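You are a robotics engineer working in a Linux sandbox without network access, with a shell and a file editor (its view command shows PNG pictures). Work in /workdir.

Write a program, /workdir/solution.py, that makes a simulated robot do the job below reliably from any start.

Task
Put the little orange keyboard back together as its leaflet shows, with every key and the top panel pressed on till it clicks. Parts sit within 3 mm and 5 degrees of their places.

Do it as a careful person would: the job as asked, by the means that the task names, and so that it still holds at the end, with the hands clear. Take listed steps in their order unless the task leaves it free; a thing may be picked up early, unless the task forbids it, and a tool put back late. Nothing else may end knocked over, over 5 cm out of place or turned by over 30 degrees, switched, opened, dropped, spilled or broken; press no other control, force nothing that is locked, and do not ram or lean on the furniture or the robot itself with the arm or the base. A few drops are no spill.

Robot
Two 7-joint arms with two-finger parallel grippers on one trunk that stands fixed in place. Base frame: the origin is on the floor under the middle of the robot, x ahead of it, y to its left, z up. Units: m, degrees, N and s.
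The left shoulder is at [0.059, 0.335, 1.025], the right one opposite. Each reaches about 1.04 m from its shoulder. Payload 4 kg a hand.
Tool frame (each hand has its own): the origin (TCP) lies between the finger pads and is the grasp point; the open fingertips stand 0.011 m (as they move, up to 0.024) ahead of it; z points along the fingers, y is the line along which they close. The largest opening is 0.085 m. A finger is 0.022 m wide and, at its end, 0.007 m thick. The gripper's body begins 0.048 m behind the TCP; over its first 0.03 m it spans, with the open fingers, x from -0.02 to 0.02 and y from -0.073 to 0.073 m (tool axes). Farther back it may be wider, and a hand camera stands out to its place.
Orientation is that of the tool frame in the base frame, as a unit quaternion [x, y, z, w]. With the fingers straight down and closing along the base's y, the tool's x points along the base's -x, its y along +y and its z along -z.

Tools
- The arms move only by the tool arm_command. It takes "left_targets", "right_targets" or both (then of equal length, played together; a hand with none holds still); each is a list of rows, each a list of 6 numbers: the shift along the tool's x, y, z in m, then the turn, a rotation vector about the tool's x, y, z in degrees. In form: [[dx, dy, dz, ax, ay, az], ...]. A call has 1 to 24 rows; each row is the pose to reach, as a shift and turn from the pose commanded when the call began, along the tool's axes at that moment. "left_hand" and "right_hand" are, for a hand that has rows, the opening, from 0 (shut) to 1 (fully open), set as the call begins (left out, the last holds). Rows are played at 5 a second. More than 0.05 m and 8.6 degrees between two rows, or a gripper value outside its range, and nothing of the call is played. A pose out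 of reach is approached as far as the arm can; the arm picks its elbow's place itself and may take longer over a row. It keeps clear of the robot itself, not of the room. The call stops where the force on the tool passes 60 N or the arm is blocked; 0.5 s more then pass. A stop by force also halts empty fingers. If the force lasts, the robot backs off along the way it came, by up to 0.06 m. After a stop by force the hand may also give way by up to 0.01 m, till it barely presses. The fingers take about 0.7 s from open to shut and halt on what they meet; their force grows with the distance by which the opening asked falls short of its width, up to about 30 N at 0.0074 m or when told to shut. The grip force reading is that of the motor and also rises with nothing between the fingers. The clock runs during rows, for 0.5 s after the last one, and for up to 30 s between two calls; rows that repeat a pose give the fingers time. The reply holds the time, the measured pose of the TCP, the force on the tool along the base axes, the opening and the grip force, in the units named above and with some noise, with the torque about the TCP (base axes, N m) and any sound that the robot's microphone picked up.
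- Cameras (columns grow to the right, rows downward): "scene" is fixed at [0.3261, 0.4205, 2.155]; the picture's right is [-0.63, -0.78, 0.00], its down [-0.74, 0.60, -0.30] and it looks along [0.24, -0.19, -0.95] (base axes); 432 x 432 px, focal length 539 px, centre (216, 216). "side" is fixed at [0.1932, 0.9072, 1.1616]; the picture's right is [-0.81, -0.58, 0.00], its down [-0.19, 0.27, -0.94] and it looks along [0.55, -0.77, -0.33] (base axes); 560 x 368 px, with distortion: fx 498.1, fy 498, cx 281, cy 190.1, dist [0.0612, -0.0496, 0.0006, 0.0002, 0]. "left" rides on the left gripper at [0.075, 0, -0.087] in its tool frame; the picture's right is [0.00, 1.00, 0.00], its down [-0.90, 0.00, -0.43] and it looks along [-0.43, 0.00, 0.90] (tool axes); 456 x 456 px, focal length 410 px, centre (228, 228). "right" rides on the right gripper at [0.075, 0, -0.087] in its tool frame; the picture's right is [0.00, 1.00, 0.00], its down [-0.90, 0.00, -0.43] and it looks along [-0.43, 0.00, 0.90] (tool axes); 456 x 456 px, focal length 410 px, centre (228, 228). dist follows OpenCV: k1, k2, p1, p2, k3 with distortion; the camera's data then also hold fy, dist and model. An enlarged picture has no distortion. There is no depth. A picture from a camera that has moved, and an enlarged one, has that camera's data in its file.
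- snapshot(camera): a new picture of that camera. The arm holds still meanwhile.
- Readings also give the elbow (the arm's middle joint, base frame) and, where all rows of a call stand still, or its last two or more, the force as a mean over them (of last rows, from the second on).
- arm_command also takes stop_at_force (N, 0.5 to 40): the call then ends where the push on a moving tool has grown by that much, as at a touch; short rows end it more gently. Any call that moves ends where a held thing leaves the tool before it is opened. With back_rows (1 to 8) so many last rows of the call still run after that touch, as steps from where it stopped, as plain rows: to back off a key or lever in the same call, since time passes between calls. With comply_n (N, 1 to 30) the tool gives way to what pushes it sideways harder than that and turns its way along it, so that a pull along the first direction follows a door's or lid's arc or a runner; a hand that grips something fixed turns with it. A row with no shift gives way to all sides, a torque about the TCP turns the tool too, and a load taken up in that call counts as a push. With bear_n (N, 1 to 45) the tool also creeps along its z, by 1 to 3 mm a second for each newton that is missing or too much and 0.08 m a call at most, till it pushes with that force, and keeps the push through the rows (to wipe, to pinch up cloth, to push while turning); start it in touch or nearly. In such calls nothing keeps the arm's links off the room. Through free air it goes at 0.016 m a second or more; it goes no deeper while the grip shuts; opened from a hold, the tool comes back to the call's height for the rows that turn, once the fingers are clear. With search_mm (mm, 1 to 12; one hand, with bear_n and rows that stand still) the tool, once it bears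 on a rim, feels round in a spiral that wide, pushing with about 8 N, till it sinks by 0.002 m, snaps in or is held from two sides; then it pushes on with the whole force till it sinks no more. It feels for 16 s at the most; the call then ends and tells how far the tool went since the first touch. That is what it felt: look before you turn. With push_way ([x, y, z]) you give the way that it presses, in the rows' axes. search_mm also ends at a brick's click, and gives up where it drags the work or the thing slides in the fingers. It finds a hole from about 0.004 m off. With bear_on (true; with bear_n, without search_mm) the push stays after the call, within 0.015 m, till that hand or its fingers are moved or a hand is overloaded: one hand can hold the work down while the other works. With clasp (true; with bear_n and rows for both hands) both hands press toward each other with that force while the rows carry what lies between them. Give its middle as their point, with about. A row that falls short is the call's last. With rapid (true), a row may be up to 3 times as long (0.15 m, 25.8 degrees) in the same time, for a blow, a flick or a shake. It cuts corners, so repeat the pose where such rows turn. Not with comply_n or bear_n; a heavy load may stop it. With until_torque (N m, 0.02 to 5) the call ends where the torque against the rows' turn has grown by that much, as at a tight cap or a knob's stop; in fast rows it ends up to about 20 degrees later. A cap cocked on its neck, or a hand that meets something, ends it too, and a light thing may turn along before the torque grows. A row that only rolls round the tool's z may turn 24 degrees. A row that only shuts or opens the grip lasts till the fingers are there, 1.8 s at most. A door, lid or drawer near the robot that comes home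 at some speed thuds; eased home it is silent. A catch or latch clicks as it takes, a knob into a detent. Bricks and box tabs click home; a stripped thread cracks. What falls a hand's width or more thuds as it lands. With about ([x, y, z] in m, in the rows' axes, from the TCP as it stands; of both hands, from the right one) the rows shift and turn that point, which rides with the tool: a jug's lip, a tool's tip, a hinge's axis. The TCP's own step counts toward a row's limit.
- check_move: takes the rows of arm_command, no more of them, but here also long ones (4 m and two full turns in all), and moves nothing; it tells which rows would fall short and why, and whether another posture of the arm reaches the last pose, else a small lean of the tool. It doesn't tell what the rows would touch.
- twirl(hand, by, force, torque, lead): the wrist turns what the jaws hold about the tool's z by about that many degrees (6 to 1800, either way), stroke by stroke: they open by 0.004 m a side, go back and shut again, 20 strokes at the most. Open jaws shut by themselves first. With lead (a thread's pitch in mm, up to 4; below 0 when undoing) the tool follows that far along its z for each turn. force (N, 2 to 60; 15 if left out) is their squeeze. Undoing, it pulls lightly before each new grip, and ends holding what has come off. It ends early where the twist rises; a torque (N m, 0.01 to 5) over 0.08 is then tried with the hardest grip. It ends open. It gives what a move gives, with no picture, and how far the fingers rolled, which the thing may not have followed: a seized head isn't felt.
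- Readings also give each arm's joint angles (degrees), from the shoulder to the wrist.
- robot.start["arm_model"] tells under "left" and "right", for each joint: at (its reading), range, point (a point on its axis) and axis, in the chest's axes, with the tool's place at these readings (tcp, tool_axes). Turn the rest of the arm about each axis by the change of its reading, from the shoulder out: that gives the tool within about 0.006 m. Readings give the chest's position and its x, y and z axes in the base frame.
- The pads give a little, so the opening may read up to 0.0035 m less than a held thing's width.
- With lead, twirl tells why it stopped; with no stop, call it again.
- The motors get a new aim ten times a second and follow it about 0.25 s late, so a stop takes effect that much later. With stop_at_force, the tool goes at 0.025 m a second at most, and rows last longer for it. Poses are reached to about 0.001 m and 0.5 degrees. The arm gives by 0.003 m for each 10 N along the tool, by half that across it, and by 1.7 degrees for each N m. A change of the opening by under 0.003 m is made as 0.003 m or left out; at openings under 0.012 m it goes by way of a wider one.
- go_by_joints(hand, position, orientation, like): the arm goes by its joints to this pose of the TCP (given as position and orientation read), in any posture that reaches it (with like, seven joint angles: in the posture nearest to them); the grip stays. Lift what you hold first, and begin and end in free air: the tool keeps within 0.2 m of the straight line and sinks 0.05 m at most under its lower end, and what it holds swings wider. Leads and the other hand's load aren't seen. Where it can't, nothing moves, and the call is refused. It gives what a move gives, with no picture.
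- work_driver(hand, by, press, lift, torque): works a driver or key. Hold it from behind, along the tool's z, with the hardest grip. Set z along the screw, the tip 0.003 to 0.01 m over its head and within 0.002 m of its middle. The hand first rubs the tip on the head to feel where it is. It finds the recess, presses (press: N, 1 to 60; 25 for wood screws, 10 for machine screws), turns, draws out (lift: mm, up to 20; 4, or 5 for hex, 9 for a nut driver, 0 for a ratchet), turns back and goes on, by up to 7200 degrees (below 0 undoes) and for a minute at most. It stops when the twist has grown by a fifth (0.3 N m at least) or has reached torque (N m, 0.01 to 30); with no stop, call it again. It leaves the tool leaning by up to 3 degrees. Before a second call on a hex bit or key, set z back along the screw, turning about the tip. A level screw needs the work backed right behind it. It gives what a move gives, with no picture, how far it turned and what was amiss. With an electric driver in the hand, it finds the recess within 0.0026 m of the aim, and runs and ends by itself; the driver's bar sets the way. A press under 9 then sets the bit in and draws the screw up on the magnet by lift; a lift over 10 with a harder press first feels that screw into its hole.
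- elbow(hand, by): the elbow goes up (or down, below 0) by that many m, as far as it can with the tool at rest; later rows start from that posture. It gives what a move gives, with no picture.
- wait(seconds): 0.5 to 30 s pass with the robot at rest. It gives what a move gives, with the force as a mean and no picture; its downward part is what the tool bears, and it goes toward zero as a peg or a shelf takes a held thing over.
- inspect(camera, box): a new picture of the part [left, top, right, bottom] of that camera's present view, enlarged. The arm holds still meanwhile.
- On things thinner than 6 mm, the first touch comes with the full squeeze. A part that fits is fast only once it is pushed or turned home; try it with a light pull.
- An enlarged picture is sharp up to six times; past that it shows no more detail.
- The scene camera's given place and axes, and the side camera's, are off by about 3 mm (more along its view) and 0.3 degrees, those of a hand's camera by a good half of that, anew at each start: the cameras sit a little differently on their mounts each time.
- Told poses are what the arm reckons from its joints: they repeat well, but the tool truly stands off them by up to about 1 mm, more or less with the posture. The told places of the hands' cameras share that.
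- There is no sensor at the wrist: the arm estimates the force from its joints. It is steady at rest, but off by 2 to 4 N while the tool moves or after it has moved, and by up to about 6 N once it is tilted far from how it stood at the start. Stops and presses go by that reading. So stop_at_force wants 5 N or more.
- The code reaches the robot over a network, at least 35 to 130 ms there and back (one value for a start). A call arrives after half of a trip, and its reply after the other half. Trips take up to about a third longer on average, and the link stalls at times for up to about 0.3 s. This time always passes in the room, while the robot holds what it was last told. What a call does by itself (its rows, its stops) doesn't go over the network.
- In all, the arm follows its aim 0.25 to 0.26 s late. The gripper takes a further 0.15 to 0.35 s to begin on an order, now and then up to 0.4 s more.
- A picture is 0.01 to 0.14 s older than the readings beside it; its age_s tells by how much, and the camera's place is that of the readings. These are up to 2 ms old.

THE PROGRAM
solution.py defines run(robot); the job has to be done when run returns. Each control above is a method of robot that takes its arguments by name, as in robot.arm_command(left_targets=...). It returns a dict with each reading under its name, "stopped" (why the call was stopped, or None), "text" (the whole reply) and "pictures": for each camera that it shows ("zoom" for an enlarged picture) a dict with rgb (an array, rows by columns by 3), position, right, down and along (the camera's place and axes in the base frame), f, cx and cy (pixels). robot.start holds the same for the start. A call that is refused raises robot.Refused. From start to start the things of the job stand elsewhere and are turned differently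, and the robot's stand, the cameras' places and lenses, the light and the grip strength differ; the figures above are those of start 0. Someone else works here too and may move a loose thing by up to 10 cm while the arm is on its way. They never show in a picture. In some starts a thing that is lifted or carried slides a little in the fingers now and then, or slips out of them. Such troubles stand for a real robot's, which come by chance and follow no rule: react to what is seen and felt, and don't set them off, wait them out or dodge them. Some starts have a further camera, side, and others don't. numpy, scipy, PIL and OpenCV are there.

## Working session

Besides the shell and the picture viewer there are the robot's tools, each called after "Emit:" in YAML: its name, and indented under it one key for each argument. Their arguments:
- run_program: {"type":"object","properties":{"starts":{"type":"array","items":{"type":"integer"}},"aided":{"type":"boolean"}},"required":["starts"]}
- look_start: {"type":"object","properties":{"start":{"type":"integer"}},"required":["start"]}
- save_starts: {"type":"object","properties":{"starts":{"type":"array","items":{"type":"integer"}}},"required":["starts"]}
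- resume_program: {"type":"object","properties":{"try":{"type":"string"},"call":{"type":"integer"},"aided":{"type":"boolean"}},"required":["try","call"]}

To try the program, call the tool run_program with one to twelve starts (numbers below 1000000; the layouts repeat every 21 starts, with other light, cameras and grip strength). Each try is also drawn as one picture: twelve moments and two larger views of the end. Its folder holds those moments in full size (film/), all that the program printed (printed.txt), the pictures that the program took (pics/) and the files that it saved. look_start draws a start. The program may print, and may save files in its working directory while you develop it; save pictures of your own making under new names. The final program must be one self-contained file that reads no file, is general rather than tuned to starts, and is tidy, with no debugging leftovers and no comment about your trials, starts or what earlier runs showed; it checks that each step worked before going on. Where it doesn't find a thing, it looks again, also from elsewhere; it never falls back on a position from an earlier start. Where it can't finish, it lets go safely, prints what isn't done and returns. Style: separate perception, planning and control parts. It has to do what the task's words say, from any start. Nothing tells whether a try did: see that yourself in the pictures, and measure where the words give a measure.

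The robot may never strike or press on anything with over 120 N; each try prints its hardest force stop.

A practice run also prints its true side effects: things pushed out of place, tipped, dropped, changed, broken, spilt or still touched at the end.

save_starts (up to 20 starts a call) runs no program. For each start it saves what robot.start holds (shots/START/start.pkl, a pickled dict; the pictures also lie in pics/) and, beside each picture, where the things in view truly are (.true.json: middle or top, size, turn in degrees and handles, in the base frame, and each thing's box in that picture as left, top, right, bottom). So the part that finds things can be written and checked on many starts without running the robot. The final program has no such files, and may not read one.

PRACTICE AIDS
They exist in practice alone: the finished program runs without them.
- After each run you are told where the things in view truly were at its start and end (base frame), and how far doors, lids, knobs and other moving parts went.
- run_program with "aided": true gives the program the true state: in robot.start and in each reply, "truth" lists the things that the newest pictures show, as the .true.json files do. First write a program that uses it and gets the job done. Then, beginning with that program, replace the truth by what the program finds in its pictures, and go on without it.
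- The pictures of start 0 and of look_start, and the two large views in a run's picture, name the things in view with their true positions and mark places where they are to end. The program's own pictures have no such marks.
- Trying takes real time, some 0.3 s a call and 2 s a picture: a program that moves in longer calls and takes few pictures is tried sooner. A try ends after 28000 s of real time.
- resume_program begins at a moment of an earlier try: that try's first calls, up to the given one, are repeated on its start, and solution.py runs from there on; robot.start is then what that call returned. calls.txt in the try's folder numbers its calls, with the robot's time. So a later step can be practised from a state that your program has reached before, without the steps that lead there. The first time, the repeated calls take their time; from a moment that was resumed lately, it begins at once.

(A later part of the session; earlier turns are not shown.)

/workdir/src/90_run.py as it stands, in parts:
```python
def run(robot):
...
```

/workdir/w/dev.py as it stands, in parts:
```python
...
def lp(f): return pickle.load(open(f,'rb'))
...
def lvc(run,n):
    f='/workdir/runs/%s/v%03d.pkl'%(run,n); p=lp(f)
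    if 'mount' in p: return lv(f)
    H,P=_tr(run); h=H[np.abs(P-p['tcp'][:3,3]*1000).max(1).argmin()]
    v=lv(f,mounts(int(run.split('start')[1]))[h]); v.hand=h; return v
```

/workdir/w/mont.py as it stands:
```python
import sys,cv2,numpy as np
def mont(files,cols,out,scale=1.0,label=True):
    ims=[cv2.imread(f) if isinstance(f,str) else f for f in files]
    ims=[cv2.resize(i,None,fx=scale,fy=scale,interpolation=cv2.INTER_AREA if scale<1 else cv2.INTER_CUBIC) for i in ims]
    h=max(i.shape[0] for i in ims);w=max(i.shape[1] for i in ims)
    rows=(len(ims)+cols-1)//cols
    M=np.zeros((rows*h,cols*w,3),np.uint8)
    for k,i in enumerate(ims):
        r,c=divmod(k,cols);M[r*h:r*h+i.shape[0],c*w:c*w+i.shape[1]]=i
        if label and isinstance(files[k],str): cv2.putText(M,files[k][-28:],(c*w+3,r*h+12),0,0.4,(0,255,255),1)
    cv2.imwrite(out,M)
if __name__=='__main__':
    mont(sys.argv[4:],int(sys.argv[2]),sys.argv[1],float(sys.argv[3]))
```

Emit:
run_program:
  starts: [10,12,6,1]

```text
start 10: the program ran to its end; ended at 281 s after 195 calls; force stops 0; side effects: none; picture: runs/028_start10/film.png
truly, at the start (base frame, m): keyboard case middle [0.695, 0.085, 0.764], turned -95.0 degrees; contact board middle [0.872, 0.296, 0.745], turned -69.0 degrees; black key middle [0.667, 0.475, 0.753], turned -89.0 degrees; black key middle [0.751, 0.542, 0.753], turned -124.0 degrees; black key middle [0.804, -0.246, 0.753], turned -84.0 degrees; black key middle [0.625, -0.301, 0.753], turned -69.0 degrees; black key middle [0.602, -0.38, 0.753], turned -102.0 degrees; white key middle [0.718, -0.12, 0.748], turned -87.0 degrees; white key middle [0.717, 0.249, 0.748], turned -99.0 degrees; white key middle [0.656, 0.365, 0.748], turned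 -95.0 degrees; white key middle [0.729, 0.425, 0.748], turned -83.0 degrees; white key middle [0.698, -0.069, 0.748], turned -98.0 degrees; white key middle [0.658, -0.226, 0.748], turned -77.0 degrees; white key middle [0.731, -0.166, 0.748], turned -90.0 degrees; white key middle [0.69, 0.301, 0.748], turned -88.0 degrees; top panel middle [0.851, -0.044, 0.749], turned -90.0 degrees
truly, at the end (base frame, m): keyboard case middle [0.695, 0.085, 0.764], turned -95.0 degrees; contact board middle [0.701, 0.085, 0.753], turned -95.0 degrees; black key middle [0.71, 0.155, 0.773], turned -95.0 degrees; black key middle [0.751, 0.542, 0.753], turned -124.0 degrees; black key middle [0.708, 0.131, 0.773], turned -95.0 degrees; black key middle [0.701, 0.096, 0.77], turned 42.0 degrees; black key middle [0.677, -0.039, 0.746], turned 84.0 degrees; white key middle [0.718, -0.124, 0.748], turned -88.0 degrees; white key middle [0.717, 0.249, 0.748], turned -100.0 degrees; white key middle [0.665, 0.238, 0.75], turned -9.0 degrees; white key middle [0.729, 0.425, 0.748], turned -83.0 degrees; white key middle [0.699, -0.064, 0.748], turned -90.0 degrees; white key middle [0.658, -0.226, 0.748], turned -77.0 degrees; white key middle [0.708, -0.092, 0.75], turned -5.0 degrees; white key middle [0.69, 0.301, 0.748], turned -88.0 degrees; top panel middle [0.851, -0.044, 0.749], turned -90.0 degrees
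9    !! slid 9 board [-0.35  0.01  0.03  0.    3.57 -0.44] 0.948
dropped black key [34, 35, 36] [0.7  0.07 0.8 ]
dropped black key [40, 41, 42] [ 0.67 -0.08  0.8 ]
skip the D key didn't come between the fingers
dropped E key [49, 50, 51] [0.67 0.25 0.8 ]
dropped E key [55, 56, 57] [ 0.72 -0.12  0.8 ]

start 12: the program ran to its end; ended at 275 s after 186 calls; force stops 0; side effects: none; picture: runs/028_start12/film.png
truly, at the start (base frame, m): keyboard case middle [0.719, 0.096, 0.764], turned -95.0 degrees; contact board middle [0.883, 0.35, 0.745], turned -89.0 degrees; black key middle [0.823, 0.507, 0.753], turned -56.0 degrees; black key middle [0.714, 0.56, 0.753], turned -90.0 degrees; black key middle [0.664, -0.282, 0.753], turned -80.0 degrees; black key middle [0.678, -0.331, 0.753], turned -88.0 degrees; black key middle [0.703, -0.389, 0.753], turned -82.0 degrees; white key middle [0.691, -0.129, 0.748], turned -90.0 degrees; white key middle [0.743, 0.257, 0.748], turned -87.0 degrees; white key middle [0.689, 0.361, 0.748], turned -86.0 degrees; white key middle [0.642, 0.428, 0.748], turned -89.0 degrees; white key middle [0.723, -0.063, 0.748], turned -90.0 degrees; white key middle [0.698, -0.224, 0.748], turned -86.0 degrees; white key middle [0.711, -0.172, 0.748], turned -90.0 degrees; white key middle [0.636, 0.314, 0.748], turned -93.0 degrees; top panel middle [0.858, -0.175, 0.749], turned -97.0 degrees
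truly, at the end (base frame, m): keyboard case middle [0.719, 0.096, 0.764], turned -95.0 degrees; contact board middle [0.725, 0.096, 0.753], turned 85.0 degrees; black key middle [0.733, 0.166, 0.773], turned -95.0 degrees; black key middle [0.705, 0.559, 0.753], turned -93.0 degrees; black key middle [0.681, -0.09, 0.746], turned 87.0 degrees; black key middle [0.678, -0.331, 0.753], turned -88.0 degrees; black key middle [0.703, -0.389, 0.753], turned -82.0 degrees; white key middle [0.695, -0.027, 0.75], turned 172.0 degrees; white key middle [0.743, 0.257, 0.748], turned -87.0 degrees; white key middle [0.689, 0.361, 0.748], turned -86.0 degrees; white key middle [0.642, 0.428, 0.748], turned -89.0 degrees; white key middle [0.733, -0.062, 0.748], turned 74.0 degrees; white key middle [0.698, -0.224, 0.748], turned -86.0 degrees; white key middle [0.707, -0.168, 0.748], turned -94.0 degrees; white key middle [0.636, 0.314, 0.748], turned -93.0 degrees; top panel middle [0.858, -0.175, 0.749], turned -97.0 degrees
10 TROUBLE the grip on the board failed
30       !! 183.800 stopped in row 5 (left hand): the held thing left the tool; the commanded pose is now the measured one
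30    !! slip black key [712.83 559.25 794.47] from [713.43 560.05 739.87]
skip the black key left the fingers
dropped black key [35, 36, 37] [ 0.69 -0.12  0.8 ]
dropped C key [41, 42, 43] [ 0.7  -0.02  0.8 ]
dropped D key [47, 48, 49] [ 0.71 -0.01  0.8 ]
52       !! 254.000 stopped in row 5 (right hand): the held thing left the tool; the commanded pose is now the measured one
52    !! slip E key [ 711.28 -171.49  799.12] from [ 711.48 -171.71  740.42]
GAVE UP the E key is lost 13

start 6: the program ran to its end; ended at 324 s after 222 calls; force stops 0; side effects: none; picture: runs/028_start6/film.png
truly, at the start (base frame, m): keyboard case middle [0.679, 0.096, 0.764], turned -97.0 degrees; contact board middle [0.828, 0.37, 0.745], turned -86.0 degrees; black key middle [0.582, 0.469, 0.753], turned -73.0 degrees; black key middle [0.611, 0.544, 0.753], turned -54.0 degrees; black key middle [0.726, -0.283, 0.753], turned -97.0 degrees; black key middle [0.722, -0.335, 0.753], turned -91.0 degrees; black key middle [0.674, -0.39, 0.753], turned -60.0 degrees; white key middle [0.655, -0.122, 0.748], turned -85.0 degrees; white key middle [0.713, 0.251, 0.748], turned -94.0 degrees; white key middle [0.713, 0.367, 0.748], turned -93.0 degrees; white key middle [0.72, 0.423, 0.748], turned -87.0 degrees; white key middle [0.697, -0.074, 0.748], turned -88.0 degrees; white key middle [0.732, -0.231, 0.748], turned -92.0 degrees; white key middle [0.728, -0.177, 0.748], turned -84.0 degrees; white key middle [0.679, 0.31, 0.748], turned -92.0 degrees; top panel middle [0.85, -0.17, 0.749], turned -90.0 degrees
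truly, at the end (base frame, m): keyboard case middle [0.679, 0.097, 0.764], turned -97.0 degrees; contact board middle [0.684, 0.097, 0.753], turned 83.0 degrees; black key middle [0.695, 0.166, 0.773], turned -97.0 degrees; black key middle [0.692, 0.143, 0.773], turned -97.0 degrees; black key middle [0.683, 0.049, 0.778], turned 173.0 degrees; black key middle [0.72, -0.14, 0.746], turned 91.0 degrees; black key middle [0.674, -0.39, 0.753], turned -60.0 degrees; white key middle [0.655, -0.122, 0.748], turned -85.0 degrees; white key middle [0.687, 0.198, 0.781], turned -93.0 degrees; white key middle [0.56, 0.16, 0.762], turned -95.0 degrees; white key middle [0.72, 0.423, 0.748], turned -87.0 degrees; white key middle [0.697, -0.074, 0.748], turned -88.0 degrees; white key middle [0.732, -0.231, 0.748], turned -92.0 degrees; white key middle [0.689, -0.07, 0.764], turned -103.0 degrees; white key middle [0.679, 0.31, 0.748], turned -92.0 degrees; top panel middle [0.85, -0.17, 0.749], turned -90.0 degrees
15       !! 125.400 stopped in row 6 (left hand): the held thing left the tool; the commanded pose is now the measured one
15    !! slip black key [628.79 344.45 801.44] from [581.08 468.49 740.84]
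16 TROUBLE the black key left the fingers
dropped black key [39, 40, 41] [0.69 0.02 0.8 ]
dropped black key [45, 46, 47] [ 0.71 -0.17  0.8 ]
dropped D key [51, 52, 53] [0.7  0.22 0.8 ]
dropped E key [57, 58, 59] [0.67 0.17 0.8 ]
dropped E key [63, 64, 65] [ 0.7 -0.1  0.8]

start 1: the program ran to its end; ended at 259 s after 170 calls; force stops 0; side effects: none; picture: runs/028_start1/film.png
truly, at the start (base frame, m): keyboard case middle [0.714, 0.081, 0.764], turned -89.0 degrees; contact board middle [0.834, 0.367, 0.745], turned -96.0 degrees; black key middle [0.735, 0.477, 0.753], turned -79.0 degrees; black key middle [0.616, 0.523, 0.753], turned -55.0 degrees; black key middle [0.647, -0.265, 0.753], turned -101.0 degrees; black key middle [0.692, -0.333, 0.753], turned -89.0 degrees; black key middle [0.588, -0.386, 0.753], turned -60.0 degrees; white key middle [0.728, -0.119, 0.748], turned -85.0 degrees; white key middle [0.665, 0.248, 0.748], turned -82.0 degrees; white key middle [0.716, 0.349, 0.748], turned -90.0 degrees; white key middle [0.648, 0.406, 0.748], turned -97.0 degrees; white key middle [0.727, -0.068, 0.748], turned -87.0 degrees; white key middle [0.707, -0.217, 0.748], turned -94.0 degrees; white key middle [0.669, -0.166, 0.748], turned -89.0 degrees; white key middle [0.715, 0.303, 0.748], turned -89.0 degrees; top panel middle [0.882, -0.204, 0.749], turned -70.0 degrees
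truly, at the end (base frame, m): keyboard case middle [0.714, 0.081, 0.764], turned -89.0 degrees; contact board middle [0.719, 0.081, 0.753], turned 91.0 degrees; black key middle [0.721, 0.151, 0.773], turned -89.0 degrees; black key middle [0.616, 0.523, 0.753], turned -55.0 degrees; black key middle [0.699, 0.096, 0.765], turned 1.0 degrees; black key middle [0.699, -0.142, 0.753], turned -89.0 degrees; black key middle [0.588, -0.386, 0.753], turned -60.0 degrees; white key middle [0.728, -0.116, 0.748], turned -87.0 degrees; white key middle [0.665, 0.249, 0.748], turned -83.0 degrees; white key middle [0.697, 0.213, 0.748], turned -97.0 degrees; white key middle [0.648, 0.406, 0.748], turned -97.0 degrees; white key middle [0.711, -0.023, 0.781], turned -89.0 degrees; white key middle [0.707, -0.217, 0.748], turned -94.0 degrees; white key middle [0.669, -0.167, 0.748], turned -90.0 degrees; white key middle [0.715, 0.303, 0.748], turned -89.0 degrees; top panel middle [0.882, -0.204, 0.749], turned -70.0 degrees
dropped black key [26, 27, 28] [0.71 0.1  0.8 ]
dropped black key [32, 33, 34] [ 0.7  -0.17  0.8 ]
skip the C key didn't come between the fingers
dropped D key [41, 42, 43] [ 0.71 -0.02  0.8 ]
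dropped E key [47, 48, 49] [0.7  0.21 0.8 ]
```

```bash
cd /workdir/w; rm -f a.png b.png; python3 - <<'EOF'
from dev import *
ims=[]
for f in sorted(glob.glob('../runs/028_*/drop*.pkl')):
    d=lp(f); run=f.split('/')[2]
    v=lvc(run,d['views'][0]); im=v.rgb[20:380,50:410,::-1].astype(np.uint8).copy(); cv2.putText(im,'%s %d %s'%(run[4:],d['views'][0],d['kind']),(3,14),0,0.5,(255,0,0),1); ims.append(im)
while len(ims)%4: ims.append(ims[0]*0)
cv2.imwrite('a.png',np.vstack([np.hstack(ims[i:i+4]) for i in range(0,len(ims),4)]))
EOF
```

```text
(no output)
```

View /workdir/w/a.png

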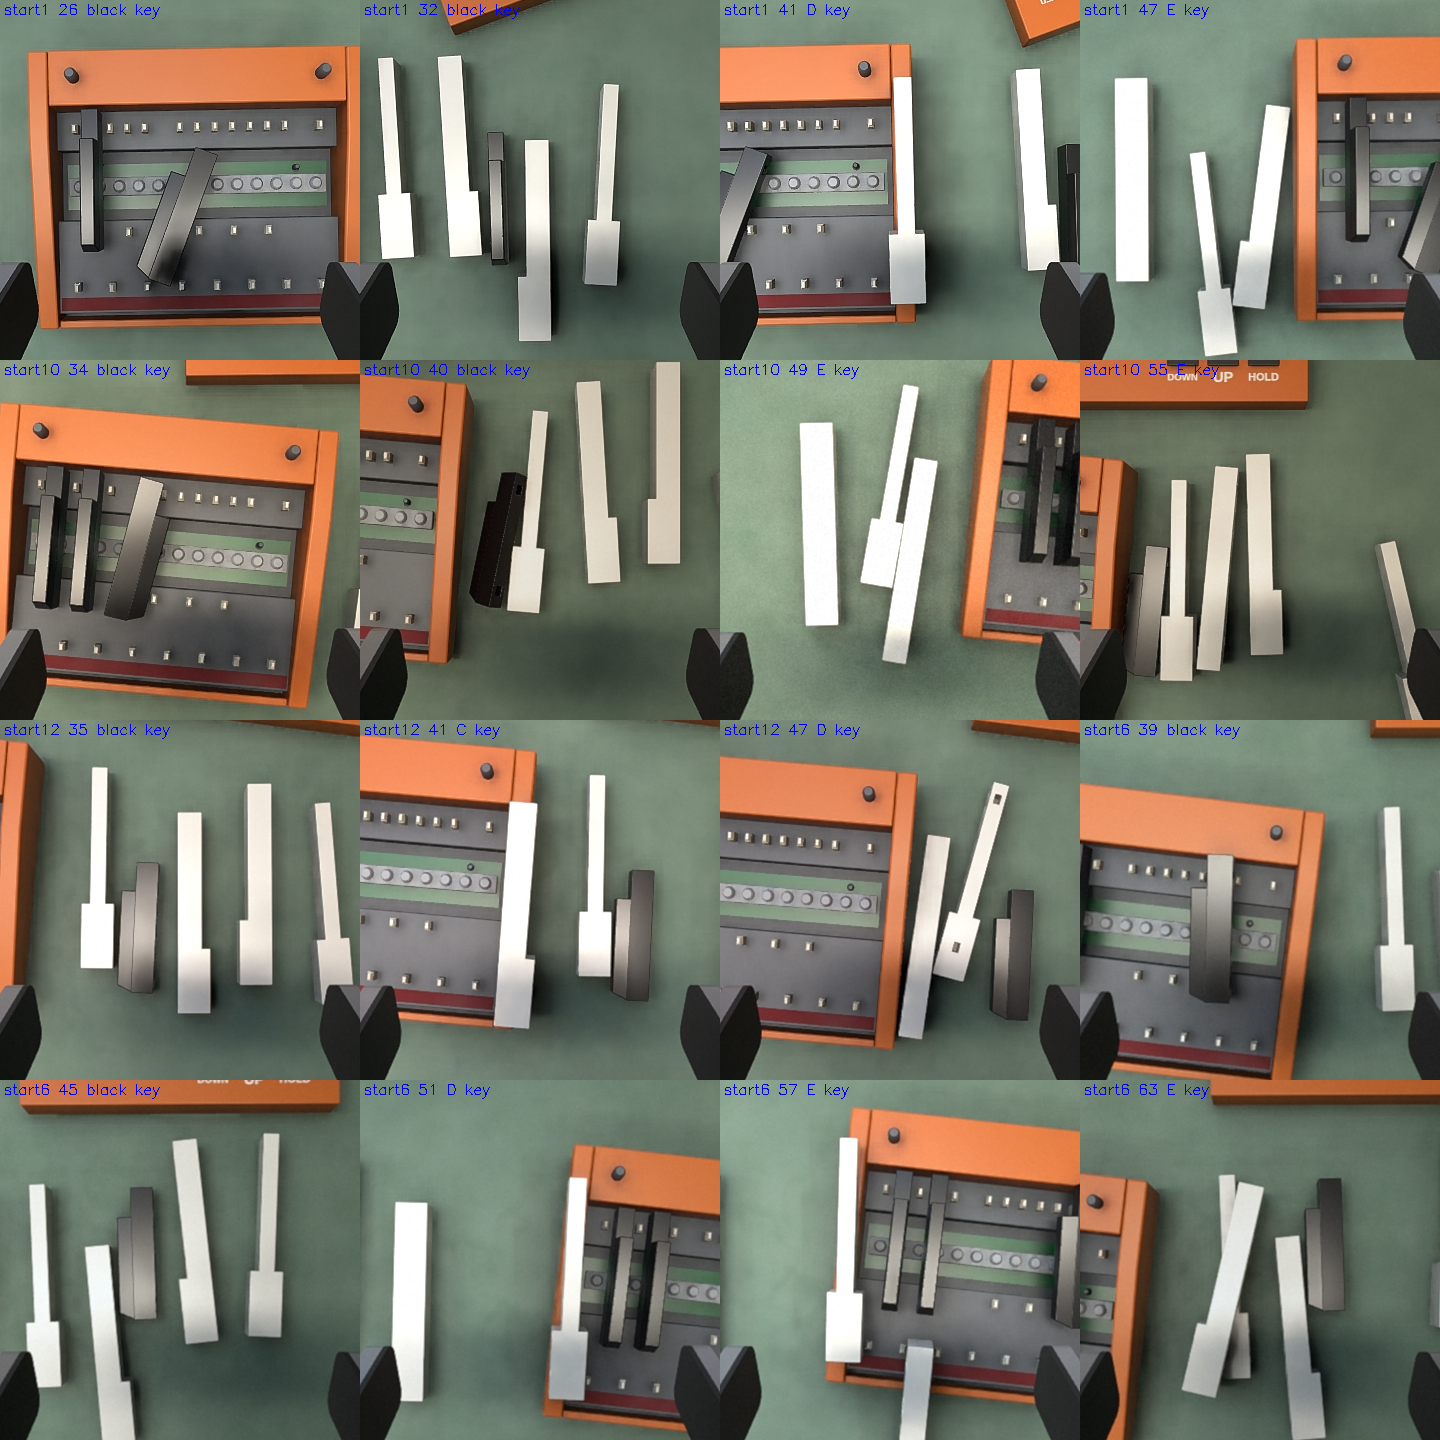

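```bash
cd /workdir && grep -n 'fit_pose(\|EdgeModel(\|refine(' src/*.py | cut -c1-170; cd w; rm -f a.png; python3 - <<'EOF'
from dev import *
v=lvc('028_start12',47); v2=lvc('028_start10',40)
a=cv2.resize(v.rgb[30:250,230:370,::-1].astype(np.uint8),None,fx=4,fy=4,interpolation=cv2.INTER_CUBIC)
b=cv2.resize((v2.rgb[90:310,130:270,::-1]*2).clip(0,255).astype(np.uint8),None,fx=4,fy=4,interpolation=cv2.INTER_CUBIC)
cv2.imwrite('a.png',np.hstack([a,b]))
EOF
```

```text
src/20_fit.py:152:def refine(view, shape, pose, guess, spread, others):
src/20_fit.py:154:    model = EdgeModel(view, shape, pose, others)
src/20_fit.py:172:def fit_pose(view, shape, guess, spread, spans=None, others=(), axes=np.eye(4)):
src/20_fit.py:181:        model = EdgeModel(view, about_axes, guess, others)
src/20_fit.py:183:    fits = [refine(view, about_axes, start, guess, spread, others) for start in starts]
src/20_fit.py:199:    pads = fit_pose(view, finger_pads(opening), tool, per_axis(5, 5, 5, 0.02, 0.02, 0.02), per_axis(7, 6, 10, 0, 0, 0))
src/30_detect.py:82:    model = EdgeModel(view, shape, pose)
src/30_detect.py:95:            thing = fit_pose(view, shape, guess @ turn("z", about), ON_TABLE, spans)
src/35_bench.py:67:                self.table_z = fit_pose(view, case.shape, case.pose, per_axis(10, 10, 30, 0.25, 0.25, 5)).pose[2, 3]
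src/35_bench.py:86:            seen = fit_pose(view, thing.shape, pose, per_axis(3, 3, 3, 3, 2, 2), per_axis(4, 4, 4, 0, 0, 2))
src/35_bench.py:89:            seen = fit_pose(view, thing.shape, pose, ON_TABLE, spans)
src/35_bench.py:113:        seen = fit_pose(view, self.assembly, self.case.pose, spread, spans, others, shift(*place[:3, 3]))
src/35_bench.py:124:            seen = fit_pose(view, shape, guess, per_axis(8, 8, 3, 4, 4, 4), per_axis(14, 14, 0, 0, 0, 4),
src/35_bench.py:137:        seen = fit_pose(view, shape, goal @ shift(z=2 * MM), per_axis(2, 2, 4, 1, 3, 2), per_axis(4, 3, 6, 0, 0, 0),
src/35_bench.py:155:        seen = fit_pose(view, shape, raised(guess, height - guess[2, 3]), per_axis(4, 3, 0.4, 0.3, 0.2, 1),
src/35_bench.py:163:        seen = fit_pose(view, self.shape, guess, per_axis(0.3, 0.5, 0.05, 0.05, 0.03, 0.3), axes=axes)
src/35_bench.py:168:            slid = fit_pose(view, self.shape, guess @ axes @ turn("y", pitch) @ inverse(axes), spread, spans, axes=axes)
src/60_job.py:187:        seen = fit_pose(view, thing.shape, pose, per_axis(3, 3, 1, 0.4, 0.4, 1), per_axis(3, 3, 0, 0, 0, 1))
src/60_job.py:228:        seen = fit_pose(view, shape, standing, per_axis(1, 3, 3, 4, 1, 1), per_axis(2, 4, 3, 4, 0, 0))
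```

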